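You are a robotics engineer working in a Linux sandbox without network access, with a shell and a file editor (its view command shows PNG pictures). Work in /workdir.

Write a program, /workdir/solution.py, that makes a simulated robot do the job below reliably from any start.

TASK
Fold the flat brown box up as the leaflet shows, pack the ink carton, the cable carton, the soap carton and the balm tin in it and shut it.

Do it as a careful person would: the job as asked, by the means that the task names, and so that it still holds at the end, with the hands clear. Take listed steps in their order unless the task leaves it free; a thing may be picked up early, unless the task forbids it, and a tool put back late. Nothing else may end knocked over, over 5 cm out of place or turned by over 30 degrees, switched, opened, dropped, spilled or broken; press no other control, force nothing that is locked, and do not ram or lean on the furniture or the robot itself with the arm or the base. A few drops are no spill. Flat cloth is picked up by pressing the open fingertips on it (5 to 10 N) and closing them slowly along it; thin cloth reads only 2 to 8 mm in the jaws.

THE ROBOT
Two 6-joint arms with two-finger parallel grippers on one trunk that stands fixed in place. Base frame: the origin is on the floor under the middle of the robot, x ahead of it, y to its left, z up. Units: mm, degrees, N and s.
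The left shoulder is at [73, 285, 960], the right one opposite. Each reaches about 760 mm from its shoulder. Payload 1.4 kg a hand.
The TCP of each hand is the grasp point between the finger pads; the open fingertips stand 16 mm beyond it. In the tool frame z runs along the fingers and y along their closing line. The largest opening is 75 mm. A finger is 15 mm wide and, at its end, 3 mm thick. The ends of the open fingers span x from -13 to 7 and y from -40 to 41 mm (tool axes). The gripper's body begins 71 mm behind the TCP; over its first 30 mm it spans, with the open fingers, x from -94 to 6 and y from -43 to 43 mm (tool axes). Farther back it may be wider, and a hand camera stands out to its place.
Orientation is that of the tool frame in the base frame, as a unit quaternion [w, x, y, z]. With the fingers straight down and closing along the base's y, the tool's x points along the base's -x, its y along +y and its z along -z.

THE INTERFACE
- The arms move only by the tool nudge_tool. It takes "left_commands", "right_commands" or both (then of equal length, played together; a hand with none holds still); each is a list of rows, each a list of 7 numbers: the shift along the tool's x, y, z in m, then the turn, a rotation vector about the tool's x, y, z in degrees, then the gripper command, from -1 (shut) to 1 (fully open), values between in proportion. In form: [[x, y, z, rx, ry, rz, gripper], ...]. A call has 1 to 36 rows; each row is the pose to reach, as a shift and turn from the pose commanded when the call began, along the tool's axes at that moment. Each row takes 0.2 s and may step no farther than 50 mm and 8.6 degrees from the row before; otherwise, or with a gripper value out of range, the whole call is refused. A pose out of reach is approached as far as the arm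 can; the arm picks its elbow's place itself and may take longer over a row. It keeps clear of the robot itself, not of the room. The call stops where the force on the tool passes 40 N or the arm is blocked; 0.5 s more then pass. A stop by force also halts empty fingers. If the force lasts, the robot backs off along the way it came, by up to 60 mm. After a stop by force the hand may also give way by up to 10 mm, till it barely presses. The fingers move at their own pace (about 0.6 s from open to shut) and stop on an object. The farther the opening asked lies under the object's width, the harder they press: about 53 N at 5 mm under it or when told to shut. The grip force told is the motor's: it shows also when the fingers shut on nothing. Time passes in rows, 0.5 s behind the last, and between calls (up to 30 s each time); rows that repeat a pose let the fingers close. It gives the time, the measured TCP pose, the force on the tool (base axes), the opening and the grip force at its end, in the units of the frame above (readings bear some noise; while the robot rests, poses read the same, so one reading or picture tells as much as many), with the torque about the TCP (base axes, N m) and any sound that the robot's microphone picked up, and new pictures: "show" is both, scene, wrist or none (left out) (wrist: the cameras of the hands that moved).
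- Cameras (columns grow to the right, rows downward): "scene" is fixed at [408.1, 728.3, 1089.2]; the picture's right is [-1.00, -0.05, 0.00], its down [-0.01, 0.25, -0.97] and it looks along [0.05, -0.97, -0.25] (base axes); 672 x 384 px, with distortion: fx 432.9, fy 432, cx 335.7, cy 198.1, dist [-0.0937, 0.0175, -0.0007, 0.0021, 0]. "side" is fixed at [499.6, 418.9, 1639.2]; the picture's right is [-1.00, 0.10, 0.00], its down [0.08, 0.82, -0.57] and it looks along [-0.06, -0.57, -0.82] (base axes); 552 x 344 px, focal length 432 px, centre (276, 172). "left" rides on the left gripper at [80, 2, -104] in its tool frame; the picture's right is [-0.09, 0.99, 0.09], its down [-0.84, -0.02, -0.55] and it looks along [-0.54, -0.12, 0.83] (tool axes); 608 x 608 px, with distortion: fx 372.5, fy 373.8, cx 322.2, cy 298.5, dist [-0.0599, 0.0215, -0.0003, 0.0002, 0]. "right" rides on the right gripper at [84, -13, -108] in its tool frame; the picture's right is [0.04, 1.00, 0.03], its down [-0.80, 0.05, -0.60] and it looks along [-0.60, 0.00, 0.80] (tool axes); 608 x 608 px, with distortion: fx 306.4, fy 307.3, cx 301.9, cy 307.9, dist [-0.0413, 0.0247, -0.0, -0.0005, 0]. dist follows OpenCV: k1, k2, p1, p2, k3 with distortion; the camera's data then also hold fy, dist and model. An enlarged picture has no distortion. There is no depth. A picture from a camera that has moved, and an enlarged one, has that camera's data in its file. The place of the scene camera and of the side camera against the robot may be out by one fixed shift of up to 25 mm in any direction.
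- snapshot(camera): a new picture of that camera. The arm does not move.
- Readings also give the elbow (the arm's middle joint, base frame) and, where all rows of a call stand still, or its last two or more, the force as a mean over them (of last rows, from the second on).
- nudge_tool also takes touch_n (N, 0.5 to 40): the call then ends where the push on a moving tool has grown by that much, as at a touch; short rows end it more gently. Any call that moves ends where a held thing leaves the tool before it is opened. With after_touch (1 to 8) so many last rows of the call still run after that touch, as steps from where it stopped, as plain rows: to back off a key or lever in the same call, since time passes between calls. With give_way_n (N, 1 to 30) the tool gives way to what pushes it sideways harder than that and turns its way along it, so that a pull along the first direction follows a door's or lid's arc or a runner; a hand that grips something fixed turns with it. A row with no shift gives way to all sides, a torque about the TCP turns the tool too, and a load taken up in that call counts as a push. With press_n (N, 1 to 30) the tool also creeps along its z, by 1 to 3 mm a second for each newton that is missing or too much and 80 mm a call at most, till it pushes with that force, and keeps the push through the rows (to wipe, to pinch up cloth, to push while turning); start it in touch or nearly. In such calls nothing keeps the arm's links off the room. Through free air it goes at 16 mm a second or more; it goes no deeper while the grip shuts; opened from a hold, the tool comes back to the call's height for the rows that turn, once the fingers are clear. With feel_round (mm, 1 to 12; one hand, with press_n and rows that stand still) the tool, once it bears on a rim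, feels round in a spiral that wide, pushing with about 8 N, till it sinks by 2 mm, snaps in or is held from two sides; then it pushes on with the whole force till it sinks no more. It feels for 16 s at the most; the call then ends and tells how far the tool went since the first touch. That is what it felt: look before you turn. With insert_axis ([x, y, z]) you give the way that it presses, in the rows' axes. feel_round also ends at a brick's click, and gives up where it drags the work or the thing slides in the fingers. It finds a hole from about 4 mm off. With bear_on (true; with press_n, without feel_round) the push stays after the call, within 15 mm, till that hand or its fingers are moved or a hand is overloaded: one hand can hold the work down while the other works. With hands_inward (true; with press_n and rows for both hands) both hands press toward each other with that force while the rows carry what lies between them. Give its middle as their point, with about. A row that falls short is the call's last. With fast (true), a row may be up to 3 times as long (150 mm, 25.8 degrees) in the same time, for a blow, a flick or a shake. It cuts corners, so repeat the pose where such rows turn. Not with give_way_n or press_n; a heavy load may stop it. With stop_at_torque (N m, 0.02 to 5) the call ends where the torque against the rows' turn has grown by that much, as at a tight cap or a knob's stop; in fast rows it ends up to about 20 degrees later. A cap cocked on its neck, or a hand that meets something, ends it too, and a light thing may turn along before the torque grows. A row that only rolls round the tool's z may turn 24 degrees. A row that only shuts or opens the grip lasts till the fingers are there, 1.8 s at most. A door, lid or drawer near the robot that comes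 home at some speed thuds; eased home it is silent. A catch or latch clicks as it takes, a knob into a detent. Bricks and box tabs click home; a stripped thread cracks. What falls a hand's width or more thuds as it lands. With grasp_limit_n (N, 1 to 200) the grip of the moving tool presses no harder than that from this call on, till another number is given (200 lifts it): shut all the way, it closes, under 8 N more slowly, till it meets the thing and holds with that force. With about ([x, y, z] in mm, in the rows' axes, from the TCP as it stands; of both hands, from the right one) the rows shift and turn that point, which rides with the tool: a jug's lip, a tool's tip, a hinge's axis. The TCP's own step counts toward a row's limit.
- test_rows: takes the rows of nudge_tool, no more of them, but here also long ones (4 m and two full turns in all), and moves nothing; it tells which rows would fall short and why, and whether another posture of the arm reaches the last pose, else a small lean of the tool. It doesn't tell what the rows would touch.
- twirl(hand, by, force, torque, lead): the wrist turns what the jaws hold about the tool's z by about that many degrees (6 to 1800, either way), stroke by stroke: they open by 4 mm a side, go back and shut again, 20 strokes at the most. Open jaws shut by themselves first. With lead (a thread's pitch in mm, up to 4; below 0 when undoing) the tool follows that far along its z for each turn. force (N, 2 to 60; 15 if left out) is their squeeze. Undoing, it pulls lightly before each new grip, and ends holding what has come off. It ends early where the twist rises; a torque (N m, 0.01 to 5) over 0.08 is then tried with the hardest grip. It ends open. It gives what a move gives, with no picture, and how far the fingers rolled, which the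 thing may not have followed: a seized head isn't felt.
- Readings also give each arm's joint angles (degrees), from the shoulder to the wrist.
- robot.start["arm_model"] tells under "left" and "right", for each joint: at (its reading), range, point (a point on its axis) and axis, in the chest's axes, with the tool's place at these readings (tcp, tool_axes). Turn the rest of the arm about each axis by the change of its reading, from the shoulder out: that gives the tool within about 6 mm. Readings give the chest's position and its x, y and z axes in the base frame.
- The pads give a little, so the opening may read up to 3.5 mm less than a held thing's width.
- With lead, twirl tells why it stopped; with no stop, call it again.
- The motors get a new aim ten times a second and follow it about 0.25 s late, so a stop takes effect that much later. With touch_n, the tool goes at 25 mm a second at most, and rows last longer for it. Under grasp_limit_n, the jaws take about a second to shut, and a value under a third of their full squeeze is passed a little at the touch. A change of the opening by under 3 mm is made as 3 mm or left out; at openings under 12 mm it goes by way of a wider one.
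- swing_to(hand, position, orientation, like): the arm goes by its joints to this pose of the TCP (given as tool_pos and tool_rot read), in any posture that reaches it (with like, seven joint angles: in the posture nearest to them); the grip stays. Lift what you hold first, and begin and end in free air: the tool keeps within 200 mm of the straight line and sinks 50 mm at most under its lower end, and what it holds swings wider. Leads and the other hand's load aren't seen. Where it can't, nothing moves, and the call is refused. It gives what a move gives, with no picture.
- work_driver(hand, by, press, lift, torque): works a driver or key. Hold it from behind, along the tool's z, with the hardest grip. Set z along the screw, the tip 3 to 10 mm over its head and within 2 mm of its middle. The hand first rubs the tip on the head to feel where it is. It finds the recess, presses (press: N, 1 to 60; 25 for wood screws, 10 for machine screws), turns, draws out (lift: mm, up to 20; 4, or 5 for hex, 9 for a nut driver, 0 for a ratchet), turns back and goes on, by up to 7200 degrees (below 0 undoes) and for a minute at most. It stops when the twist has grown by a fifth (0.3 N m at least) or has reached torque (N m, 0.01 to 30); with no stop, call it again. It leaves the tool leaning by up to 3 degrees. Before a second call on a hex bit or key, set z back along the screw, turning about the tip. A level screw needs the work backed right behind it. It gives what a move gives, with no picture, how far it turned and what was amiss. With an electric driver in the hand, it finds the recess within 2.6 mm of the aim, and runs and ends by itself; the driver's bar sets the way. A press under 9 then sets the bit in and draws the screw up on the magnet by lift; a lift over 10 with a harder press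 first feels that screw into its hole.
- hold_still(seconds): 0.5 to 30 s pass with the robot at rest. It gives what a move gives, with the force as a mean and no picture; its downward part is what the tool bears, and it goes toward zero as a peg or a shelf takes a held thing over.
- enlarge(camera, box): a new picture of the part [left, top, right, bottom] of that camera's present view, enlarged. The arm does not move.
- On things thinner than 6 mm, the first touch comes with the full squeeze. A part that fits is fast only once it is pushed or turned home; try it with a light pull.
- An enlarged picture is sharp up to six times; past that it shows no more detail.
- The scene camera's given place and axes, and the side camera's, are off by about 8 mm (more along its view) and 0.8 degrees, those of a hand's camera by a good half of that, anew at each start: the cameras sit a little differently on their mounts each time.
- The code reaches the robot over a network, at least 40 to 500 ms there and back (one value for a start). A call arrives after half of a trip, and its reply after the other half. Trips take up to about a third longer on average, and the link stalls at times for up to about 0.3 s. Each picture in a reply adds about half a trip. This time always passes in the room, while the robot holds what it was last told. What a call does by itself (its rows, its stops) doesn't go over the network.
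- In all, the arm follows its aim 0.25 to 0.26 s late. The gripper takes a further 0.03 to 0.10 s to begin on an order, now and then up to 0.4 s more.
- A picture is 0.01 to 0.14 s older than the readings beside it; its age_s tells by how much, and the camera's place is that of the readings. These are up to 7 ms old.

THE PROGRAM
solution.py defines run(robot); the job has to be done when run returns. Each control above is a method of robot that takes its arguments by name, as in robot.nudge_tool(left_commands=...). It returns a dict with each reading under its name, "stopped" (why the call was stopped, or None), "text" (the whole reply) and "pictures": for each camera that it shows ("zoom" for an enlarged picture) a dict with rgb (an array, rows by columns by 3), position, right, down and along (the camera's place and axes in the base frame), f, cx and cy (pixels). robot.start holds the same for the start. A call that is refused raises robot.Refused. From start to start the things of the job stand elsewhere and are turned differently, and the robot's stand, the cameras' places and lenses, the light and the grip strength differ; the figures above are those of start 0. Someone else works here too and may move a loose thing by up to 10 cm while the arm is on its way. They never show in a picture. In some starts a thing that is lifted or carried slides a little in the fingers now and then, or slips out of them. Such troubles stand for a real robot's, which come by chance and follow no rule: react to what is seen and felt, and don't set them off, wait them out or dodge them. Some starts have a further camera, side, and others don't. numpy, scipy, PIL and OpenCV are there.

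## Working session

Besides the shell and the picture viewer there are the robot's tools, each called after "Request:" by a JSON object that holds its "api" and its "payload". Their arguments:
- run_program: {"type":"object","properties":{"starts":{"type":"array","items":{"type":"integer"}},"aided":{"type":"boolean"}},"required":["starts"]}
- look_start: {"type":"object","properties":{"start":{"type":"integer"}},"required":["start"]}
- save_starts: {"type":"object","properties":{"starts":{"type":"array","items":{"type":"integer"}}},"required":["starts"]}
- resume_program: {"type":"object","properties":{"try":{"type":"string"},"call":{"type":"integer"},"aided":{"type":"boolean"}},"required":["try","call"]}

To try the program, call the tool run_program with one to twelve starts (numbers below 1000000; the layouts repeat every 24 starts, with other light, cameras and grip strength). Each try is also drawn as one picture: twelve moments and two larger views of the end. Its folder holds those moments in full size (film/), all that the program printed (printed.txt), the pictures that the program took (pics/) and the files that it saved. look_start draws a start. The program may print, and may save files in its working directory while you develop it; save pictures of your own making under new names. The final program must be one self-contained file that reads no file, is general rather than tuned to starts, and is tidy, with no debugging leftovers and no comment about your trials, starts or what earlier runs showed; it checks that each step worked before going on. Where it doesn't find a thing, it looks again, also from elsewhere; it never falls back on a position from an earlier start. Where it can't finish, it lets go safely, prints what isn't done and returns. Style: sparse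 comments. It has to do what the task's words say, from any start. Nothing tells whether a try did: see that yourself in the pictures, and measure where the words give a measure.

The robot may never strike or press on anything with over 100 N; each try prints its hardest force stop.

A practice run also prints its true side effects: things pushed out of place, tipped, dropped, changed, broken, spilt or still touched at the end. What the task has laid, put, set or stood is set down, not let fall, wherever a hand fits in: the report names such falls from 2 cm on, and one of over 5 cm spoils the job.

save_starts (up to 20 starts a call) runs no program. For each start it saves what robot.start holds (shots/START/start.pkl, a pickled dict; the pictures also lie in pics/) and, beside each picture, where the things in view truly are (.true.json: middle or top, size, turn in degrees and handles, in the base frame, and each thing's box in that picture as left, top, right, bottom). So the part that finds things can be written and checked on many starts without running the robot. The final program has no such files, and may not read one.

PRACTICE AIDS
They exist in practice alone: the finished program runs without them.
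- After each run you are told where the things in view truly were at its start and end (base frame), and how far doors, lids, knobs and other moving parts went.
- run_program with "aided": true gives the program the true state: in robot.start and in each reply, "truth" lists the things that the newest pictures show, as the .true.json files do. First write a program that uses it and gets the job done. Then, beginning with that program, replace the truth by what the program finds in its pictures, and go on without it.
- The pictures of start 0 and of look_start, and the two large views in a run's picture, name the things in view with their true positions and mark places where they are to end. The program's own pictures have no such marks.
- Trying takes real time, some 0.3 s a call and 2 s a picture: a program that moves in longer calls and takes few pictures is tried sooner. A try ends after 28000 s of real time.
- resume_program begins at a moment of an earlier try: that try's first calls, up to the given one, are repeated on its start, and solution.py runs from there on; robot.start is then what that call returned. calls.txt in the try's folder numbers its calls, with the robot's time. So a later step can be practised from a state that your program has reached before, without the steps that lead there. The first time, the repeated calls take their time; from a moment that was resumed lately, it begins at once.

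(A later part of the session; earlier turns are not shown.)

```bash
cd /workdir; cat src/e_pack.py; cat src/dbg.py
```

```text
# ---------------------------------------------------------------- moving the goods

SQUEEZE = 10


def wire(parts):
    """Points along the lines between the corners of each part."""
    t = np.linspace(0, 1, 8)[:, None]
    return np.vstack([a + t * (b - a) for part in parts for a, b in itertools.combinations(part, 2)])


class Grasp:
    """A way to take a good across its width: spin from the arm's outward line, fingers tipped and rolled."""

    def __init__(self, arm, tilt, roll, room):
        self.arm, self.tilt, self.roll, self.room = arm, tilt, roll, room

    def bearing(self, p):
        return atan(p[1] + 300 * self.arm.side, p[0] - 60)

    def spins(self, good):
        spins = np.arange(-90, 91, 30) if good.round else wrap(good.yaw + vec(-90, 90) - self.bearing(good.p))
        return spins[abs(spins) < 125]

    def pose(self, good, spin):
        heading = turn(Z * (self.bearing(good.p) + spin))
        tip = vec(6 * sin(self.tilt), 0, 3 + 4 * abs(sin(self.tilt)) + 17 * abs(sin(self.roll)))
        return Pose(good.p + heading @ tip, heading @ turn(X * self.roll) @ turn(-Y * self.tilt) @ aim(-Z, Y),
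                    min(OPEN, good.width + self.room))

    def strain(self, pose, rise):
        margin = min(self.arm.margin(pose), self.arm.margin(pose.but(rise * Z)),
                     self.arm.margin(pose.but(-80 * pose.R[:, 2])))
        return np.inf if margin < 3 else 4 * max(0, 12 - margin)


class Packer(Folder):
    def rest(self, arm):
        return Pose((270, -340 * arm.side, 930), aim(-Z, Y), 40)

    def heights(self, without):
        """How high things stand in each cell of the table."""
        table = self.table
        heights = 70.0 * table.taken
        for good in self.goods.values():
            if good.name != without:
                heights = np.maximum(heights, table.fill(good.outline()) * (good.p[2] - self.box.p[2] + GOOD_HEIGHT))
        edges = self.box.place(EDGE, OWNER)
        np.maximum.at(heights, table.index(edges), edges[:, 2] - self.box.p[2])
        return cv2.dilate(heights, disc(7)) + self.box.p[2]

    def grasps(self, good):
        """The ways to take a good, the easiest first."""
        heights, found = self.heights(good.name), []
        for room in (22, 12):
            parts = hand_parts(Pose((0, 0, 0), np.eye(3), min(OPEN, good.width + room)))
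            fingers, bulk = wire(parts[:2]), wire(parts[2:])
            for arm, tilt, roll in itertools.product(self.body.arms, (20, 10, 30, 40, 0, -10), (0, -8, 8, -15, 15)):
                grasp = Grasp(arm, tilt, roll, room)
                for spin in grasp.spins(good):
                    pose = grasp.pose(good, spin)
                    cost = grasp.strain(pose, 35) + abs(tilt - 17) + 3 * abs(roll) + abs(spin) / 8 + 2 * (22 - room)
                    if cost < np.inf:
                        points = pose.p + np.vstack([fingers @ pose.R.T + 3 * Z, bulk @ pose.R.T - 12 * Z])
                        if (points[:, 2] > heights[self.table.index(points)]).all():
                            found.append((cost + good.p[1] * arm.side / 20, grasp, spin))
        return sorted(found, key=lambda option: option[0])

    def reach(self, arm, pose):
        """Brings one hand to `pose` from above and the other out of its way."""
        other = self.other(arm)
        self.rise(*self.body.arms)
        self.body.travel({arm: self.above(arm, pose), other: self.rest(other)})
        self.move({arm: pose}, rest=1)

    def spot(self, name, views, z, around, radius):
        low, high = np.min(around, axis=0) - radius, np.max(around, axis=0) + radius
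        good = Plan(views, z + GOOD_HEIGHT, (low[0], high[0]), (low[1], high[1])).find(name, self.table)
        if good:
            self.goods[name] = good
        return good

    def search(self, name, *around):
        """Looks for a good that is not where it was."""
        views = []
        for lookouts in (LOOKOUTS[:2], LOOKOUTS[4:6]):
            views += self.look_from(lookouts)
            if self.spot(name, views, self.box.p[2], around, 200):
                return
        raise Failed(f"the {name} was not found")

    def pull(self, good):
        """Slides a good that cannot be gripped to a freer place nearer a shoulder, under the open fingertips."""
        heights, options = self.heights(good.name) - self.box.p[2], []
        heights += 3 * self.table.fill(*self.box.outlines())
        for arm, angle, length in itertools.product(self.body.arms, range(0, 360, 15), (40, 80, 120)):
            shift = length * vec(cos(angle), sin(angle), 0)
            end = Good(good.name, good.p + shift, good.yaw, good.scale * 1.3)
            R = turn(Z * Grasp(arm, 0, 0, 0).bearing(good.p)) @ aim(-Z, Y)
            start = arm.stretch(Pose(good.p + GOOD_HEIGHT * Z - 8 * unit(shift), R, 14), 30)
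            way = self.table.fill(*[good.outline() + t * shift for t in (0.3, 0.6)], end.outline())
            if min(arm.margin(start), arm.margin(start.but(shift))) > 2 and self.table.inset(end.p) > 22:
                far = abs(norm(end.p[:2] - (60, -300 * arm.side)) - 400)
                options.append(((way * heights).sum() / 8 + far, arm, start, shift))
        if not options:
            raise Failed(f"the {good.name} is out of reach")
        _, arm, start, shift = min(options, key=lambda option: option[0])
        self.reach(arm, start.but(30 * Z))
        self.move({arm: [start.but(push=-6 * Z), start.but(shift, push=2 * unit(shift) - 6 * Z)]}, 50)
        self.move({arm: [arm.now, arm.now.but(30 * Z)]})
        self.search(good.name, good.p)

    def route(self, good, places):
        """The easiest grasp with which a good can be set down at one of the (cost, good) places."""
        best = (np.inf, None)
        for cost, grasp, spin in self.grasps(good):
            for extra, place in places:
                if cost + extra >= best[0]:
                    break
                for end in grasp.spins(place) if not place.round else [wrap(place.yaw - 90 - grasp.bearing(place.p), 180)]:
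                    total = cost + extra + grasp.strain(grasp.pose(place, end), 65) + max(0, abs(end) - 60) * 3
                    if total < best[0]:
                        best = total, (grasp, spin, place, end)
        return best[1]

    def carry(self, good, grasp, spin, place, end):
        """Carries the gripped good low over the table, and just over the walls where it meets the box."""
        arm, floor, path = grasp.arm, self.box.p[2], []
        for t in np.linspace(0, 1, 13):
            p = good.p + t * (place.p - good.p)
            x, y, _ = abs((p - self.box.p) @ self.box.R)
            p[2] = floor + (66 if self.box["front"] > 45 and x < 200 and y < 170 else 32)
            path.append(grasp.pose(Good(good.name, p, 0), spin + t * (end - spin)).but(gap=0))
        self.move({arm: path}, 120, carrying=True)
        if arm.gap < good.width - 10:
            raise Missed(f"the {good.name} slipped")
        self.move({arm: grasp.pose(place, end).but(gap=0)}, 60, carrying=True)

    def shift(self, name, places):
        """One try at taking a good to one of `places`."""
        good = self.goods[name]
        route = self.route(good, places)
        if not route:
            return self.pull(good)
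        grasp, spin, place, end = route
        arm, pose = grasp.arm, grasp.pose(good, spin)
        self.reach(arm, pose.but(-80 * pose.R[:, 2], gap=OPEN))
        for height in (28, 0):
            seen = self.spot(name, self.body.look(arm), good.p[2], [good.p], 120)
            turned = wrap(seen.yaw - good.yaw, 180) if seen and not good.round else 0
            if not seen or norm(seen.p - good.p) > 15 or abs(turned) > 12:
                return None if seen and seen.clear else self.search(name, good.p)
            pose = grasp.pose(seen, spin + turned + grasp.bearing(good.p) - grasp.bearing(seen.p))
            self.move({arm: pose.but(height * Z, gap=OPEN) if height else [pose.but(22 * Z), pose.but(push=-2 * Z)]}, 80)
        try:
            self.pinch(arm, SQUEEZE, good.width - 10, good.width + 10)
            self.carry(seen, grasp, spin, place, end)
        except Missed:
            if abs(arm.gap - good.width) < 10:
                self.hop({arm: pose.but(gap=0)}, 66)
            self.move({arm: arm.goal.but(gap=pose.gap)}, rest=1)
            self.move({arm: arm.goal.but(30 * Z)}, grasp_limit_n=200)
            return self.search(name, good.p, arm.now.p)
        self.move({arm: arm.goal.but(gap=arm.gap + 10)}, 200, rest=1)
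        self.move({arm: [arm.goal.but(50 * Z), arm.goal.but(50 * Z - 40 * arm.goal.R[:, 2], gap=OPEN)]}, 100, rest=1,
                  grasp_limit_n=200)
        if not self.spot(name, self.body.look(arm), place.p[2], [place.p], 120):
            self.search(name, good.p, place.p)

    def spaces(self, good, zone):
        """Free places for a good outside `zone`, and after them places where the other hand can take it on."""
        table, found = self.table, []
        things = np.uint8(self.heights(good.name) > self.box.p[2] + 8)
        free, outside = (cv2.distanceTransform(1 - mask, cv2.DIST_L2, 3) * CELL for mask in (things, zone))
        for p in grid((280, 520), (-420, 560), self.box.p[2], 20).reshape(-1, 3):
            place = Good(good.name, p, 90, good.scale)
            points = np.vstack([wire([place.outline()[::1 + 2 * good.round]]), p + (0, 35, 0), p - (0, 35, 0)])
            room, gap = free[table.index(points)].min(), outside[table.index(place.outline())].min()
            if room > 14 and table.inset(place.outline()).min() > 2:
                cost = norm(p - good.p) / 10 + abs(p[0] - 380) / 8 + max(0, 40 - room) + max(0, 50 - table.inset(p))
                if gap > 8:
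                    found.append((cost + max(0, 25 - gap), place))
                elif abs(p[1]) < 50 and abs(good.p[1]) > 70:
                    found.append((cost + 200, Good(good.name, p + CARD * Z, 90, good.scale)))
        return sorted(found, key=lambda option: option[0])

    def clear_for(self, target):
        """Moves aside the goods that lie where the blank will slide and the hands will work."""
        swept = [outline for t in np.linspace(0, 1, 25) for outline in self.box.towards(target, t).outlines()]
        hands = target.p + block((-178, 178), (-200, 215), [0])[[0, 1, 3, 2]] @ target.R.T
        zone = cv2.dilate(self.table.fill(*swept), disc(30)) | self.table.fill(hands)
        for _ in range(16):
            inside = [good for good in self.goods.values() if (self.table.fill(good.outline()) & zone).any()]
            if not inside:
                return
            good = max(inside, key=lambda good: good.p[1] - good.p[0])
            self.shift(good.name, self.spaces(good, zone))
        raise Failed("the goods could not be cleared away from the flat box")

    def packed(self, name):
        x, y, _ = ((self.goods[name].outline() - self.box.p) @ self.box.R).T
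        return abs(x).max() < 83 and y.min() > -52 and y.max() < 67

    def pack(self):
        """Two stacks, clear of where the lid's wings and flap come down."""
        side = 1 if self.goods["cable carton"].p[1] < self.goods["ink carton"].p[1] else -1
        for name, x, level in (("cable carton", 38, 0), ("ink carton", -38, 0), ("soap carton", -38, 1), ("balm tin", 38, 1)):
            for _ in range(7):
                p = self.box.p + self.box.R @ (x * side, 5, CARD + level * GOOD_HEIGHT)
                self.shift(name, [(0, Good(name, p, self.box.state[5], self.goods[name].scale))])
                if self.packed(name):
                    break
            else:
                raise Failed(f"the {name} could not be packed")


# ---------------------------------------------------------------- the job

class Job(Packer):
    def awkward(self, box):
        """How badly the flat blank lies for folding: out of reach, against things, or a prised edge at the table's edge."""
        x, y, _, _, _, yaw = box.state[:6]
        cost = 2 * max(0, 391 - x) + max(0, x - 408) / 2 + max(0, abs(y) - 24) / 3 + 3 * max(0, abs(wrap(yaw + 90)) - 2)
        cost += 2 * max(0, 12 - abs(self.table.inset(box.p + 146.5 * box.R[:, 0]) - 5))
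        return cost + cv2.dilate(self.table.taken, disc(24))[self.table.index(box.place(EDGE, OWNER))].sum()

    def workplace(self):
        spots = grid((384, 440), (-52, 53), self.box.p[2], 4)
        costs = np.array([[self.awkward(Box((*p, 0, 0, -90))) + norm(p - self.box.p) / 50 for p in row] for row in spots])
        return Box((*spots.reshape(-1, 3)[cv2.blur(costs, (5, 5)).argmin()], 0, 0, -90))

    def take_stock(self):
        views = self.survey()
        self.table, self.goods = Table(views, self.box), {}
        for name in GOODS:
            whole = [(300, -360, 0), (600, 420, 0)]
            if not self.spot(name, views, self.box.p[2], whole, 200):
                self.search(name, *whole)
        self.table.forget(self.box.outlines() + [good.outline() for good in self.goods.values()])

    def lay_out(self):
        self.place = self.workplace()
        for count in range(14):
            self.clear_for(self.place)
            if self.awkward(self.box) < self.awkward(self.place) + 3 + count and norm(self.box.p - self.place.p) < 12:
                return self.survey()
            self.drag(self.place)
        raise Failed("the flat box could not be laid straight")

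    def make_tray(self):
        left, right = self.body.arms
        for arm in (right, left):
            self.attempt(self.fold_side, arm)
        ears = [(self.fold_ear, arm, end) for end in (-1, 1) for arm in (left, right)]
        for step in ears + [(self.tip_forward, right), (self.raise_front, right), (self.roll_front, right)]:
            self.attempt(self.straighten, right, self.place)
            self.attempt(*step)
        self.locate()

    def open_lid(self):
        left, right = self.body.arms
        normal, offset = self.table.edges[0]
        self.loose = ["back", "lid"]
        if self.box["back"] < 28:
            self.hold(left, np.clip(offset / normal[0] + 80, 345, 365))
            self.raise_lid(right)
            self.let_go(left)
            self.locate(*self.loose)
        if self.box["back"] < 28:
            raise Missed("the back wall does not stay up")

    def fold_wings(self):
        """Leaves both wings square to the lid, and the lid upright in the left hand."""
        left, right = self.body.arms
        self.hold(left, 370)
        self.stand_lid(right)
        self.let_go(left)
        if self.box["wing", 1] < 85:
            self.take_wing(left)
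            for arm in (left, right):
                if self.box["wing", arm.side] < 50:
                    self.twist_wing(arm)
            self.leave_wing(right)
            self.hem(right, 0)
            self.move({right: [self.astride(self.box, right, x, y, OPEN) for x, y in ((66, -10), (92, -15), (150, -15))]}, 80)
            self.take_wing(right)
            self.leave_wing(left)
        self.hem(left, HEM)
        self.leave_wing(right)

    def close_lid(self):
        left, right = self.body.arms
        self.locate()
        if self.box["back"] + self.box["lid"] < 140:
            self.fold_wings()
            self.fold_flap(right)
            self.lower_lid(left)
        else:
            self.hop({right: self.on_ridge(right, 52, 58)}, 170)
        self.shut(right)
        self.locate(*self.loose)
        if self.box["back"] + self.box["lid"] < 175:
            raise Missed("the lid does not stay shut")


def run(robot):
    job = Job(Body(robot))
    steps = [("finding the things", job.take_stock), ("laying the flat box out", job.lay_out),
             ("folding the tray", job.make_tray), ("raising the back wall", lambda: job.attempt(job.open_lid)),
             ("packing", job.pack), ("shutting the lid", lambda: job.attempt(job.close_lid))]
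    try:
        while steps:
            steps[0][1]()
            del steps[0]
    except (Failed, robot.Refused) as trouble:
        print(f"Stopped: {trouble}. Not done: {', '.join(name for name, _ in steps)}.")
    with contextlib.suppress(Failed, robot.Refused):
        if steps:
            job.retreat()
        job.body.travel({arm: job.rest(arm) for arm in job.body.arms})


# ---------------------------------------------------------------- DEBUG
import builtins, pickle, sys, traceback, time, base64, zlib
np.set_printoptions(precision=1,suppress=True,linewidth=220)
def log(*a): builtins.print(*a,file=open('out.txt','a'))
def print(*a): log('## PRINT',*a); builtins.print(*a)
SHORT={'left side':'SL','right side':'SR','left front ear':'eFL','right front ear':'eFR','left back ear':'eBL','right back ear':'eBR','front wall':'F','wall top':'T','inner wall':'I','back wall':'B','lid':'L','lid flap':'fl','left lid wing':'wL','right lid wing':'wR'}
MINE={('side',-1):'SL',('side',1):'SR',('ear',-1,-1):'eFL',('ear',1,-1):'eFR',('ear',-1,1):'eBL',('ear',1,1):'eBR','front':'F','top':'T','inner':'I','back':'B','lid':'L','flap':'fl',('wing',-1):'wL',('wing',1):'wR'}
def ii(v): return ','.join(str(int(round(x))) for x in v)
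def freeze(o,top=False):
    if isinstance(o,Arm) and not top: return ('@arm',o.side)
    if type(o).__name__=='View': return ('@obj','View',{k:freeze(v) for k,v in vars(o).items() if k not in('raw','hidden','votes')})
    if hasattr(o,'__dict__') and type(o).__name__ in globals(): return ('@obj',type(o).__name__,{k:freeze(v) for k,v in vars(o).items()})
    if isinstance(o,list): return [freeze(x) for x in o]
    if isinstance(o,dict): return {k:freeze(v) for k,v in o.items()}
    return o
def thaw(o,b):
    if isinstance(o,tuple) and o and isinstance(o[0],str) and o[0]=='@arm': return b.arms[o[1]>0]
    if isinstance(o,tuple) and o and isinstance(o[0],str) and o[0]=='@obj':
        x=object.__new__(globals()[o[1]]); vars(x).update(thaw(o[2],b)); return x
    if isinstance(o,list): return [thaw(x,b) for x in o]
    if isinstance(o,dict): return {k:thaw(v,b) for k,v in o.items()}
    return o
class Spy:
    def __init__(s,r,n=0): s.r=r; s.start=r.start; s.Refused=r.Refused; s.n=n; s.T={}; s.job=None; s.upd(r.start); s.t=0; s.keep(r.start,'start')
    def upd(s,r):
        s.fresh={t['name'].replace('flat brown box ',''):t for t in r.get('truth',[])}; s.T.update(s.fresh)
    def keep(s,r,tag):
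        e={a:b for a,b in r.items() if a!='pictures'}; e['pictures']={a:{c:d for c,d in b.items() if c!='rgb'} for a,b in r.get('pictures',{}).items()}; e['n']=s.n; e['tag']=tag
        if s.job and e['pictures']: e['state']=s.state()
        pickle.dump(e,open('log.pkl','ab'))
    def state(s):
        j=s.job; return dict(n=s.n,arms=[freeze(a,True)[2] for a in j.body.arms],job={k:freeze(v) for k,v in vars(j).items() if k!='body' and not callable(v)})
    def truth(s,all=False):
        b=s.T.get('flat brown box')
        return (ii([*b['centre'],b['yaw'],b['tilt']]) if b else '')+' '+' '.join(f"{v}{s.T[n]['now']:.0f}"+'?'*(n not in s.fresh) for n,v in SHORT.items() if n in (s.T if all else s.fresh) and abs(s.T[n]['now'])>1.5)
    def mark(s,name):
        pickle.dump(s.state(),open(f'st_{s.n}.pkl','wb')); log('##',s.n,f'{s.t:.0f}s',name,'|',s.truth(True))
    def __getattr__(s,name):
        def f(**k):
            r=getattr(s.r,name)(**k); s.n+=1; s.upd(r); s.t=r.get('t',s.t)
            st=[f.name for f in traceback.extract_stack() if f.filename.endswith('solution.py')]; tag='/'.join([x for x in st if x not in('run','f','move','play','main','<genexpr>','<lambda>','w','go','debug','<listcomp>')][-2:])
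            o=[]
            if 'left_tool_pos' in r and s.job:
                for a in s.job.body.arms:
                    a.read(r)
                    if a.name+'_commands' in k or k.get('hand')==a.name:
                        B=s.job.box; R,p=(B.R,B.p) if B else (np.eye(3),0)
                        o+=[a.name[0].upper(),ii(R.T@(a.now.p-p)),'d',ii(R.T@(a.now.p-a.goal.p)),'f',ii(R.T@a.load),'g%.0f'%a.gap]
            if o: log(s.n,tag,*o,'|',s.truth())
            for l in r['text'].split('\n'):
                if 'left_tool_pos' in r and not l.startswith(('t:','left_','right_','chest','left joints','right joints','stops so','picture')) and 'mean' not in l[:40]: log('## >',s.n,tag,l.replace('out of reach, approached as far as the arm can','OOR')[:130])
            s.keep(r,tag)
            return r
        return f
STATE=None; SPY=None
final_run=run; RealJob=Job
def whole(j,b,l,r):
    global Job,Body
    watch(j); Job=lambda body:j; Body=lambda robot:b; final_run(SPY)
def debug(robot,go,marked=()):
    global SPY
    st=STATE and pickle.loads(zlib.decompress(base64.b64decode(STATE)))
    SPY=Spy(robot,st['n'] if st else 0)
    if 'left_tool_pos' not in SPY.start: SPY.start=SPY.hold_still(seconds=0.5)
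    b=Body(SPY); j=SPY.job=Job(b)
    if st:
        for a,d in zip(b.arms,st['arms']): vars(a).update(thaw(d,b))
        vars(j).update(thaw(st['job'],b))
    def wrapped(name):
        fn=getattr(j,name)
        def w(*a,**k):
            r=fn(*a,**k); SPY.mark(name+'('+','.join(str(getattr(x,'name',x))[:12] for x in a if isinstance(x,(int,float,str)) or hasattr(x,'name'))+')'+(f'={r}' if isinstance(r,(bool,np.bool_)) else '')); return r
        setattr(j,name,w)
    for name in marked: wrapped(name)
    try: go(j,b,*b.arms)
    except Exception: log('## EXC',traceback.format_exc().strip().split('\n')[-1],[(f.name,f.lineno) for f in traceback.extract_tb(sys.exc_info()[2])][1:]); builtins.print('exception')
    SPY.mark('end')
def boxerr(j):
    t=SPY.T.get('flat brown box')
    if t:
        e=np.r_[j.box.p-[*t['centre'][:2],t['foot_top_z'][0]],wrap(j.box.state[5]-t['yaw'])]
        if not hasattr(j,'e0'): j.e0=e
        log('## box',ii(j.box.state[[0,1,2,5]]),'err',e-j.e0,'sup %.2f'%getattr(j.box,'support',0),' '.join(f'{v}{j.box[n]:.0f}/{SPY.T[k]["now"]:.0f}' for n,v in MINE.items() for k in SPY.fresh if SHORT.get(k)==v and abs(j.box[n]-SPY.T[k]['now'])>5))
def cheat(j):
    t=SPY.T['flat brown box']; j.box.state[[0,1,5]]=np.r_[t['centre'][:2],t['yaw']]+j.e0[[0,1,3]]
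def cheat2(j):
    cheat(j); inv={v:n for n,v in SHORT.items()}
    for n,v in MINE.items():
        if inv[v] in SPY.T: j.box[n]=SPY.T[inv[v]]['now']
def goodlog(j,name):
    t=SPY.T.get(name); g=j.goods[name]; b=SPY.T['flat brown box']
    if t: log('## good',name,ii(g.p),'err',ii([*(g.p-[*t['centre'][:2],t['foot_top_z'][0]]-j.e0[:3]),wrap(g.yaw-t['yaw']-j.e0[3],180)*(not g.round)]),'tilt',t.get('tilt'),'?'*(name not in SPY.fresh),'inbox',ii(turn(-Z*b['yaw'])@(vec(*t['centre'])-b['centre'])))
def watch(j):
    loc,sh,sv,rt=j.locate,j.shift,j.survey,j.retreat
    def survey():
        r=sv(); vars(j).pop('e0',0); boxerr(j); return r
    def retreat(*a,**k): log('## MISS',SPY.n,repr(sys.exc_info()[1])); return rt(*a,**k)
    j.survey,j.retreat=survey,retreat
    def locate(*a,**k):
        r=loc(*a,**k)
        if 'flat brown box' not in SPY.T: log('## box',SPY.n,ii(j.box.state[[0,1,2,5]]),'sup %.2f'%getattr(j.box,'support',0),' '.join(f'{v}{j.box[n]:.0f}' for n,v in MINE.items() if abs(j.box[n])>2.5))
        boxerr(j); return r
    def shift(name,places):
        r=sh(name,places)
        if 'flat brown box' in SPY.T: goodlog(j,name)
        else: log('## good',name,ii(j.goods[name].p))
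        return r
    j.locate,j.shift=locate,shift
MARKS=['take_stock','shift','pull','search','locate','lay_out','tip_forward','fold_side','fold_ear','raise_front','roll_front','raise_lid','hem','pack','fold_flap','lower_lid','shut']
```

```bash
cd /workdir; cat src/c_see.py; cat src/c_table.py
```

```text
# ---------------------------------------------------------------- the box
# Its frame: origin under the middle of the base, x along the front wall to the right, y towards the lid.

def mirrored(*half):
    return [*half, *[(-x, y) for x, y in half[::-1]]]


def make_panels():
    """Name: parent, a point on the crease, the way in which the panel leaves it, outline."""
    panels = {
        "base": (None, (0, 0), Y, mirrored((96.5, -66.5), (96.5, 66.7))),
        "front": ("base", (0, -66.5), -Y, mirrored((97.3, -116.5), (97.3, -72), (96, -66.5))),
        "top": ("front", (0, -116.5), -Y, mirrored((93.2, -123.3), (93.5, -116.5))),
        "inner": ("top", (0, -123.3), -Y, mirrored((36.5, -170.9), (39, -174), (68.5, -174), (71, -170.9),
                                                   (90.7, -170.9), (93.2, -123.3))),
        "back": ("base", (0, 66.7), Y, mirrored((96.4, 66.7), (96.4, 116.8))),
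        "lid": ("back", (0, 116.8), Y, mirrored((93, 116.8), (93, 240))),
        "flap": ("lid", (0, 240), Y, mirrored((88, 240), (76.2, 281.5))),
    }
    for s in (-1, 1):
        def outline(points, end=1):
            return [(s * x, end * y) for x, y in points][::s * end]

        panels["side", s] = ("base", (96.5 * s, 0), s * X,
                             outline([(96.5, -63.3), (146.5, -63.3), (146.5, 63.3), (96.5, 63.3)]))
        panels["wing", s] = ("lid", (92 * s, 0), s * X, outline(
            [(92, 123.3), (104, 128), (117, 140), (128, 157), (134.5, 170), (134.5, 218), (92, 234.6)]))
        for end in (-1, 1):
            panels["ear", s, end] = (("side", s), (0, 63.3 * end), end * Y, outline(
                [(99.6, 63.3), (144.5, 63.3), (144.5, 102.4), (134.5, 122.4), (99.6, 122.4)], end))
    return panels


def dotted(outline, step=3):
    """Points along an outline, and the outward direction at each."""
    points, outward = [], []
    for p, q in zip(outline, outline[1:] + outline[:1]):
        p, q = vec(*p, 0), vec(*q, 0)
        count = int(norm(q - p) / step) + 1
        points += [p + (q - p) * (k + 0.5) / count for k in range(count)]
        outward += [np.cross(unit(q - p), Z)] * count
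    return np.array(points), np.array(outward)


CARD = 3.0
CENTRE = vec(0, 45, 0)
PANELS = make_panels()
NAMES = list(PANELS)
SLOTS = [[(x, -57), (x + 36.5, -57), (x + 36.5, -61.7), (x, -61.7)] for x in (35, -71.5)]
LOOPS = [dotted(outline) for outline in [PANELS["base"][3], *SLOTS, *[PANELS[name][3] for name in NAMES[1:]]]]
EDGE, OUTWARD = (np.vstack(part) for part in zip(*LOOPS))
LOOP = np.repeat(range(len(LOOPS)), [len(points) for points, _ in LOOPS])
OWNER = np.maximum(LOOP - len(SLOTS), 0)


class Box:
    """State: x, y, z, two tilts, yaw, and the angle of each crease."""

    def __init__(self, state):
        self.state = np.r_[state, np.zeros(5 + len(NAMES) - len(state))]

    def __getitem__(self, name):
        return self.state[5 + NAMES.index(name)]

    def __setitem__(self, name, angle):
        self.state[5 + NAMES.index(name)] = angle

    @property
    def p(self):
        return self.state[:3]

    @property
    def R(self):
        return turn((*self.state[3:5], 0)) @ turn(Z * self.state[5])

    def at(self, p, R, gap=0.0, push=(0, 0, 0), point=(0, 0, 0)):
        """The pose that brings `point` (tool axes, from between the fingertips) to p in the box's frame."""
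        return Pose(self.p + self.R @ (vec(*p) - R @ point), self.R @ R, gap, self.R @ push)

    def on_lid(self, p, R, gap=0.0, push=(0, 0, 0), point=(0, 0, 0)):
        """As `at`, but from the lid's crease, in axes that are the box's while the lid is upright."""
        tip = turn(X * (self["back"] + self["lid"] - 90))
        return self.at(self.spot("lid", 0, 116.8) + tip @ p, tip @ R, gap, tip @ push, point)

    def towards(self, other, t):
        """Part of the way to another place, turning about the blank's centre of weight."""
        box = Box(self.state)
        box.state[5] += t * wrap(other.state[5] - self.state[5])
        box.state[:3] = (1 - t) * (self.p + self.R @ CENTRE) + t * (other.p + other.R @ CENTRE) - box.R @ CENTRE
        return box

    def folded(self, **angles):
        box = Box(self.state)
        for name, angle in angles.items():
            box[name] = angle
        return box

    def tipped(self, angle):
        """Tipped forward over the foot of the front wall."""
        box = Box(self.state)
        box.state[3:5] = angle * self.R[:2, 0]
        box.state[:3] += (self.R - box.R) @ (0, -68, 0)
        return box

    def frames(self):
        frames = {"base": (self.R, self.p)}
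        for name, angle in zip(NAMES[1:], self.state[6:]):
            parent, crease, way, _ = PANELS[name]
            (R, p), crease = frames[parent], vec(*crease, CARD / 2)
            folded = R @ turn((way[1] * angle, -way[0] * angle, 0))
            frames[name] = folded, p + (R - folded) @ crease
        return frames

    def spot(self, name, x, y, z=CARD / 2):
        """Where a point of the flat blank has got to, in the box's frame."""
        R, p = self.frames()[name]
        return self.R.T @ (p + R @ (x, y, z) - self.p)

    def outlines(self):
        return [np.pad(PANELS[name][3], ((0, 0), (0, 1))) @ R.T + p for name, (R, p) in self.frames().items()]

    def place(self, points, owners):
        R, p = map(np.array, zip(*self.frames().values()))
        return np.einsum("nij,nj->ni", R[owners], points) + p[owners]


# ---------------------------------------------------------------- cameras

def arm_parts(arm):
    frames = links(arm.side, arm.q + arm.offsets)
    joints = [p + arm.base for p, _ in frames[1:5]] + [frames[4][0] + arm.base - 55 * frames[3][1][:, 0]]
    cube = block(*[(-36, 36)] * 3)
    return hand_parts(arm.now) + [np.vstack([a + cube, b + cube]) for a, b in zip(joints, joints[1:])]


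class View:
    """A picture from a hand's camera."""

    def __init__(self, picture, arm, other):
        self.arm, self.q, self.raw = arm, arm.q + arm.slack, picture["rgb"]
        self.focal = vec(picture["f"], picture.get("fy", picture["f"]))
        self.centre, self.dist = vec(picture["cx"], picture["cy"]), picture.get("dist", np.zeros(5))
        p, R = arm.reading
        self.seat = R.T @ (picture["position"] - p) - TIP, R.T @ np.c_[picture["right"], picture["down"], picture["along"]]
        self.locate()
        self.hidden = np.zeros(self.raw.shape[:2], np.uint8)
        for part in hand_parts(arm.now)[:4] + arm_parts(other):
            if self.faces(part).any():
                hull = cv2.convexHull(self.project(part).astype(np.int32))
                margin = 5 * self.focal[0] / norm(part - self.p, axis=1).mean() + 3
                cv2.fillConvexPoly(self.hidden, hull, 1)
                cv2.polylines(self.hidden, [hull], True, 1, int(2 * margin))

    def locate(self):
        hand = self.arm.pose_at(self.q)
        self.p = hand.p + hand.R @ (self.seat[0] + self.arm.mount[:3])
        self.R = hand.R @ turn(self.arm.mount[3:]) @ self.seat[1]

    def faces(self, points):
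        rays = points - self.p
        return rays @ self.R[:, 2] > 0.5 * norm(rays, axis=-1)

    def project(self, points):
        local = (points - self.p) @ self.R
        xy = local[..., :2] / np.maximum(local[..., 2:], 0.3 * norm(local, axis=-1, keepdims=True))
        r2 = np.minimum((xy ** 2).sum(-1, keepdims=True), 3)
        k1, k2, p1, p2, _ = self.dist
        skew = vec(p2, p1)
        return self.centre + self.focal * (xy * (1 + k1 * r2 + k2 * r2 ** 2 + 2 * (xy @ skew)[..., None]) + r2 * skew)

    def sees(self, points):
        return self.faces(points) & (sample(1 - self.hidden, self.project(points)) > 0)

    def colours(self):
        """The picture, balanced so that the table is grey."""
        return cv2.GaussianBlur(self.raw.astype(np.float32), (0, 0), 0.8) * self.arm.gains.astype(np.float32)

    def votes(self):
        return (2.0 * is_card(self.colours()) - 1) * (1 - self.hidden)


def sample(image, pixels):
    found = cv2.remap(image, pixels.astype(np.float32).reshape(len(pixels), -1, 2), None, cv2.INTER_LINEAR)
    return found.reshape(pixels.shape[:-1] + image.shape[2:])


def grid(xs, ys, z, step):
    x, y = np.meshgrid(np.arange(*xs, step), np.arange(*ys, step))
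    return np.stack([x, y, np.full(x.shape, z)], -1).astype(float)


def is_card(colours):
    r, g, b = np.moveaxis(np.log(colours + 3), -1, 0)
    return (r - b > 0.33) & (r - b < 1.2) & (g - b > 0.33 * (r - b)) & (g - b < 0.8 * (r - b))


def balance(arm, views, z):
    table = grid((300, 680), (-240, 420), z, 4)
    pixels = np.vstack([sample(cv2.blur(view.raw, (3, 3)), view.project(table))[view.sees(table)] for view in views]) + 1.0
    warmth = np.log(pixels[:, 0] / pixels[:, 2])
    pixels = pixels[warmth < np.percentile(warmth, 15) + 0.25]
    arm.gains = 128 / np.median(pixels[pixels.sum(1) > np.median(pixels.sum(1))], axis=0)


def find_edges(view, feature, points, outward, along, radius, least=2.0):
    """Looks across projected edges for the place where `feature` ends; gives pixels, normals and which were found."""
    pixels = view.project(points)
    normals = (view.project(points + along) - pixels) @ [[0, -1], [1, 0]]
    normals /= norm(normals, axis=1, keepdims=True) + 1e-9
    normals *= np.sign(((view.project(points + outward) - pixels) * normals).sum(1, keepdims=True))
    steps = np.arange(-radius - 4, radius + 4.5)
    lines = pixels[:, None] + steps[:, None] * normals[:, None]
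    values = sample(feature, lines)
    fall = -gaussian_filter1d(values, 1.0, axis=1, order=1)
    usable = gaussian_filter1d(sample(1.0 - view.hidden, lines), 1.5, axis=1, mode="constant") > 0.98
    usable &= np.roll(values, -2, 1) < 0.6 * np.roll(values, 3, 1)
    best = (fall * usable * np.exp(-0.35 * (steps / radius) ** 2)).argmax(1).clip(1, len(steps) - 2)
    before, peak, after = (fall[range(len(best)), best + k] for k in (-1, 0, 1))
    shift = steps[best] + np.clip((before - after) / (2 * (before - 2 * peak + after) - 1e-6), -1, 1)
    return pixels + shift[:, None] * normals, normals, (peak > least) & usable[range(len(best)), best]


def silhouette(view, box):
    """Edge points on the faces turned to the camera, and the numbers of those that stand against the background."""
    points, outward, up = (box.place(EDGE + shift, OWNER) for shift in (0, OUTWARD, Z))
    local = EDGE + np.outer(((view.p - points) * (up - points)).sum(1) > 0, CARD * Z)
    outward, points = outward - points, box.place(local, OWNER)
    pixels, covered = view.project(points), np.zeros_like(view.hidden)
    for k in range(len(LOOPS)):
        cv2.fillPoly(covered, [(pixels[LOOP == k] * 8).astype(np.int32)], int(not 0 < k <= len(SLOTS)), shift=3)
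    away = view.project(points + outward) - pixels
    beyond = pixels + 2.5 * away / (norm(away, axis=1, keepdims=True) + 1e-9)
    return local, np.flatnonzero(view.sees(points) & (sample(covered, beyond) == 0)), covered


def descend(errors, state, prior, spread, scale):
    """Robust Gauss-Newton steps on the entries that have a spread; gives the state and its information."""
    free = np.flatnonzero(spread)
    state = state.copy()
    for _ in range(2):
        now = errors(state)
        slopes = np.array([errors(state + 0.05 * step) - now for step in np.eye(len(state))[free]]).T / 0.05
        change = np.zeros(len(free))
        for _ in range(6):
            weights = 1 / (scale ** 2 + (now + slopes @ change) ** 2) / 4
            information = slopes.T * weights @ slopes + np.diag(spread[free] ** -2.0)
            change = -np.linalg.solve(information, slopes.T @ (weights * now) + (state - prior)[free] / spread[free] ** 2)
        state[free] += change
    return state, information


def fit_box(views, box, spread, radii=(20, 10, 5, 3)):
    """The box near `box` whose outline matches the pictures, with how much of each panel's outline was found."""
    features = [view.colours() @ np.float32([1, 0, -1]) for view in views]
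    fitted = Box(box.state)
    for radius in radii:
        matches, shown = [], np.zeros(len(NAMES))
        for view, feature in zip(views, features):
            local, chosen, _ = silhouette(view, fitted)
            if len(chosen):
                local, owners, out = local[chosen], OWNER[chosen], OUTWARD[chosen]
                points, outward, along = (fitted.place(local + shift, owners) for shift in (0, out, np.cross(Z, out)))
                pixels, normals, found = find_edges(view, feature, points, outward - points, along - points, radius)
                matches.append((view, local[found], owners[found], pixels[found], normals[found]))
                shown += np.bincount(owners, minlength=len(NAMES))

        def errors(state):
            return np.concatenate([[]] + [((view.project(Box(state).place(local, owners)) - pixels) * normals).sum(1)
                                          for view, local, owners, pixels, normals in matches])

        fitted.state, fitted.information = descend(errors, fitted.state, box.state, spread.state, max(radius / 5, 0.7))
    owners = np.concatenate([[]] + [match[2] for match in matches]).astype(int)
    fitted.shown = shown
    fitted.found = np.bincount(owners[abs(errors(fitted.state)) < 1 + len(views) / 2], minlength=len(NAMES))
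    fitted.support = fitted.found.sum() / (shown.sum() + 10)
    return fitted


def guess_box(views, box, yaws):
    """For each yaw, the place where the box covers most that is brown; the best first."""
    step, half, z = 4, 90, box.p[2]
    table = grid((-240, 1040), (-760, 760), z, step)
    seen = [view.sees(table) for view in views]
    votes = [sample(view.votes, view.project(table)) * mask / (sum(seen) + 0.5) for view, mask in zip(views, seen)]
    layers = list(zip(views, votes)) if box.state[6:].any() else [(views[0], sum(votes))]
    guesses = []
    for yaw in yaws:
        guess, scores = Box((*box.p, 0, 0, yaw, *box.state[6:])), 0
        for view, layer in layers:
            shape = np.zeros((2 * half + 1, 2 * half + 1), np.float32)
            for outline in guess.outlines():
                shadow = view.p + (outline - view.p) * (view.p[2] - z) / np.maximum(view.p[2] - outline[:, 2:], 20)
                cv2.fillPoly(shape, [np.round((shadow - box.p)[:, :2] / step + half).astype(np.int32)], 1)
            scores = scores + cv2.matchTemplate(np.float32(layer), shape, cv2.TM_CCORR)
        _, score, _, (column, row) = cv2.minMaxLoc(scores)
        guess.state[:3] = table[row + half, column + half]
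        guesses.append((score, guess))
    return [guess for _, guess in sorted(guesses, key=lambda option: -option[0])]


def overlap(views, box):
    """The brown pixels that the box would cover, less the others."""
    total = 0
    for view in views:
        covered = np.zeros_like(view.hidden)
        for outline in box.outlines():
            cv2.fillPoly(covered, [view.project(outline).astype(np.int32)], 1)
        total += view.votes[covered > 0].sum()
    return total


def scan_crease(views, box, name):
    """The box with that crease at the angle which explains the pictures best."""
    options = [Box(box.state) for _ in range(34)]
    for option, angle in zip(options, range(-4, 132, 4)):
        option[name] = angle
    return max(options, key=lambda option: overlap(views, option) - 4 * abs(option[name] - box[name]))


def sight_blank(views, box, radii):
    """Where each picture by itself puts the flat blank, for those that show it well."""
    fits = [(view, fit_box([view], box, Box((25, 25, 15, 3, 3, 5)), radii)) for view in views]
    return [(view, fit) for view, fit in fits if fit.support > 0.55 and fit.found.sum() > 60]


def calibrate(arms, rounds):
    """Finds the joint, base and camera offsets with which all sightings of each round agree; gives the last box."""
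    spread = np.tile(vec(0.7, 0.7, 0.7, 3, 3, 3, 10, 10, 5, 4, 4, 4, 0.4, 0.4, 0.4), 2)
    wobble = np.diag(vec(0.6, 0.6, 0.6, 0.15, 0.15, 0.15) ** 2)
    start = np.concatenate([np.r_[arm.offsets, arm.base, arm.mount] for arm in arms] + [[rounds[0][0].z]] +
                           [sightings[0].flat for sightings in rounds])

    def errors(x):
        for arm, values in zip(arms, x[:30].reshape(2, 15)):
            arm.offsets, arm.base, arm.mount = values[:6], values[6:9], values[9:]
        out = [x[:30] / spread]
        for sightings, (px, py, yaw) in zip(rounds, x[31:].reshape(-1, 3)):
            for seen in sightings:
                view = seen.view
                view.locate()
                twist = np.degrees(cv2.Rodrigues(view.R @ seen.R @ turn(-Z * yaw))[0].ravel())
                out.append(seen.weight @ np.r_[view.p + view.R @ seen.p - (px, py, x[30]), twist])
        return np.concatenate(out)

    for seen in itertools.chain(*rounds):
        seen.weight = np.linalg.inv(np.linalg.cholesky(seen.covariance + wobble))
    x = least_squares(errors, start, loss="soft_l1", max_nfev=15).x
    x = least_squares(errors, x, loss="cauchy", f_scale=2.5, max_nfev=15).x
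    errors(x)
    return Box((x[-3], x[-2], x[30], 0, 0, x[-1]))


class Sighting:
    """The blank's pose in the axes of the camera that saw it."""

    def __init__(self, view, fit):
        self.view, self.p, self.R = view, view.R.T @ (fit.p - view.p), view.R.T @ fit.R
        self.z, self.flat, self.covariance = fit.p[2], fit.state[[0, 1, 5]], np.linalg.inv(fit.information)


# ---------------------------------------------------------------- the table and the goods

GOODS = {"ink carton": (48, 70), "cable carton": (42, 88.5), "soap carton": (46, 66), "balm tin": (51, 51)}
WHITE = "cable carton"
GOOD_HEIGHT = 18
CELL = 2


def disc(diameter):
    return cv2.getStructuringElement(cv2.MORPH_ELLIPSE, (int(diameter / CELL) | 1,) * 2)


def opened(image, size):
    return cv2.morphologyEx(image, cv2.MORPH_OPEN, disc(size))


def closed(image, size):
    return cv2.morphologyEx(image, cv2.MORPH_CLOSE, disc(size))


def matched(image, shape):
    return cv2.filter2D(image, -1, np.float32(shape), borderType=cv2.BORDER_CONSTANT)


def looks_like(name, colours):
    r, g, b = np.moveaxis(np.log(colours + 6), -1, 0)
    if name == "ink carton":
        mask = (b - r > 0.3) & (b > g)
    elif name == "soap carton":
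        mask = (r - g > 0.17) & (r - g < 0.85) & (b - g > -0.15 * (r - g)) & (b < r)
    elif name == "balm tin":
        mask = (g - r > 0.07) & (g - b > 0.1)
    else:
        mask = (g - opened(closed(g, 10), 58) > 0.22) & (abs(r - b) < 0.2) & (abs(r - g) < 0.15)
    mask = opened(closed(np.uint8(mask), 12), 18) if name == WHITE else closed(np.uint8(mask), 12)
    for loop in cv2.findContours(mask, cv2.RETR_EXTERNAL, cv2.CHAIN_APPROX_SIMPLE)[0]:
        if max(cv2.boundingRect(loop)[2:]) * CELL < 140:
            cv2.fillConvexPoly(mask, cv2.convexHull(loop), 1)
    return opened(mask, 10)


class Good:
    """p is the middle of its underside; yaw is the direction of its width."""

    def __init__(self, name, p, yaw, scale=1.0, clear=True):
        self.name, self.p, self.yaw, self.scale, self.clear = name, vec(*p), yaw, scale, clear
        self.width, self.length = scale * vec(*GOODS[name])
        self.round = self.width == self.length

    def outline(self):
        ring = np.arange(0, 360, 15)
        shape = np.c_[cos(ring), sin(ring), 0 * ring] if self.round else block((-1, 1), (-1, 1), [0])[[0, 1, 3, 2]]
        return self.p + shape * (self.width / 2, self.length / 2, 0) @ turn(Z * self.yaw).T


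class Plan:
    """The pictures laid out on a level plane, in cells."""

    def __init__(self, views, z, xs=(100, 800), ys=(-560, 620)):
        self.points = grid(xs, ys, z, CELL)
        self.views = views
        self.seen = [view.sees(self.points) for view in views]
        self.colours = [sample(view.colours(), view.project(self.points)) for view in views]

    def cells(self, points):
        return np.round((points - self.points[0, 0])[..., :2] / CELL).astype(np.int32)

    def index(self, points):
        columns, rows = self.cells(points).T
        return rows.clip(0, self.points.shape[0] - 1), columns.clip(0, self.points.shape[1] - 1)

    def fill(self, *outlines):
        mask = np.zeros(self.points.shape[:2], np.uint8)
        for outline in outlines:
            cv2.fillPoly(mask, [self.cells(outline)], 1)
        return mask

    def vote(self, layers):
        """The mean over the pictures, in which steep views count more."""
        weights = [seen * ((view.p - self.points)[..., 2] / norm(view.p - self.points, axis=-1)) ** 4
                   for view, seen in zip(self.views, self.seen)]
        return (sum(w * layer for w, layer in zip(weights, layers)) / (sum(weights) + 0.01)).astype(np.float32)

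    def slopes(self):
        """The way in which the pictures get whiter at each cell; of full length at a sharp edge."""
        layers = []
        for colours, seen in zip(self.colours, self.seen):
            slope = np.array(np.gradient(cv2.GaussianBlur(closed(np.log(colours.min(-1) + 6), 14), (0, 0), 0.7))[::-1])
            size = norm(slope, axis=0)
            layers.append(slope * size / (size ** 2 + 0.03 ** 2) * cv2.erode(np.uint8(seen), disc(6)))
        return np.dstack(self.vote(layers))

    def find(self, name, table):
        """The good whose top lies in this plane, or None. The white one is told by its edges as well as its colour."""
        masks = [looks_like(name, colours) for colours in self.colours]
        votes, half, guesses = self.vote(masks), 32, []
        slopes = self.slopes() if name == WHITE else None
        for yaw in range(0, 180, 6):
            inside = self.fill(Good(name, self.points[half, half], yaw, 0.97).outline())[:2 * half + 1, :2 * half + 1]
            band = cv2.dilate(inside, disc(30)) - cv2.dilate(inside, disc(10))
            scores = matched(votes, inside / inside.sum() - 1.5 * band / band.sum())
            if name == WHITE:
                rim = np.gradient(np.float32(inside))[::-1]
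                scores = 0.3 * scores + 0.7 * sum(matched(slopes[..., k], rim[k]) for k in (0, 1)) / norm(rim, axis=0).sum()
            _, score, _, (column, row) = cv2.minMaxLoc(scores * (table.inset(self.points) > -15))
            guesses.append((score, *self.points[row, column], yaw))
        score, x, y, z, yaw = max(guesses)
        if score < 0.4:
            return None
        guess = Good(name, (x, y, z), yaw)
        x, y, yaw, scale = self.fit_rim(guess, slopes) if name == WHITE else self.fit_hull(guess, masks)
        return Good(name, (x, y, z - GOOD_HEIGHT), yaw, scale, score > 0.62)

    def fit_rim(self, guess, slopes):
        points, outward = dotted([tuple(p[:2]) for p in Good(guess.name, (0, 0, 0), 0).outline()[::-1]])
        slopes = cv2.GaussianBlur(slopes, (0, 0), 0.8)

        def errors(state):
            R = turn(Z * state[2])
            cells = ((state[3] * points @ R.T - self.points[0, 0])[:, :2] + state[:2]) / CELL
            found = [map_coordinates(slopes[..., k], cells.T[::-1], order=1) for k in (0, 1)]
            return np.r_[1 + (found * (R @ outward.T)[:2]).sum(0), (state[3] - 1) * 10]

        return least_squares(errors, (*guess.p[:2], guess.yaw, 1), x_scale=(1, 1, 2, 0.03), max_nfev=30).x

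    def fit_hull(self, guess, masks):
        ring, z = np.arange(0, 360, 15), guess.p[2]
        ways, reaches = np.c_[cos(ring), sin(ring), 0 * ring].T, []
        inside = self.fill(guess.outline())
        for view, mask, seen in zip(self.views, masks, self.seen):
            if seen[inside > 0].all() and mask[inside > 0].mean() > 0.6:
                reaches.append((view.p, (self.points[mask * cv2.dilate(inside, disc(50)) > 0] @ ways).max(0) + CELL / 2))

        def errors(state):
            top, out = Good(guess.name, (*state[:2], z), state[2], state[3]).outline(), [[(state[3] - 1) * 30]]
            for eye, reach in reaches:
                foot = eye + (top - eye) * (eye[2] - z) / (eye[2] - z + GOOD_HEIGHT)
                out.append(((np.vstack([top, foot]) @ ways).max(0) - reach) * unit(eye - top[0])[2] ** 2)
            return np.concatenate(out)

        fits = [least_squares(errors, (*guess.p[:2], guess.yaw + a, 1), loss="cauchy", x_scale=(1, 1, 2, 0.03)) for a in (0, 60, 120)]
        return min(fits, key=lambda fit: fit.cost).x


class Table(Plan):
    """Its near and right edge, and where things stand on it."""

    def __init__(self, views, box):
        super().__init__(views, box.p[2])
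        things, slopes = [], []
        for colours, seen in zip(self.colours, self.seen):
            logs = np.log(colours + 6)
            level = cv2.GaussianBlur(logs[..., 1], (0, 0), 1)
            dark = cv2.morphologyEx(opened(level, 58), cv2.MORPH_CLOSE, np.ones((71, 71))) - level > 0.45
            things.append((np.ptp(logs, axis=-1) > 0.25) | dark | (level - opened(level, 30) > 0.25))
            slopes.append(np.clip(np.gradient(level), -0.05, 0.05) * cv2.erode(np.uint8(seen & ~is_card(colours)), disc(14)))
        self.taken = np.uint8(self.vote(things) > 0.5)
        self.edges = [self.edge(self.vote([slope[k] for slope in slopes]), heading, box.p) for k, heading in ((1, 0), (0, 90))]

    def edge(self, rise, heading, inside):
        """Inward normal and offset of the first sharp line beyond which the pictures are darker."""
        lines = []
        for angle in np.arange(heading - 15, heading + 15, 0.5):
            normal = vec(cos(angle), sin(angle), 0)
            beyond = np.int32((inside - self.points) @ normal / CELL)
            near = (beyond > 0) & (beyond < 250) & (abs((self.points - inside) @ np.cross(Z, normal)) < 330)
            sums = np.bincount(beyond[near], rise[near], 250)
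            lines += [(sums[k] - max(sums[k - 6], 0), k, angle) for k in range(50, 250)]
        strong = [line for least in [0.55 * max(lines)[0]] for line in lines if line[0] >= least]
        first = min(k for _, k, _ in strong)
        _, k, angle = max(line for line in strong if line[1] < first + 8)
        normal = vec(cos(angle), sin(angle), 0)
        return normal, inside @ normal - CELL * k

    def inset(self, points):
        return np.minimum(*[points @ normal - offset for normal, offset in self.edges])

    def forget(self, outlines):
        """Leaves only the things that are no part of the job."""
        self.taken = opened(self.taken * (1 - cv2.dilate(self.fill(*outlines), disc(50))) * (self.inset(self.points) > 25), 12)
        self.views = self.seen = self.colours = []
```

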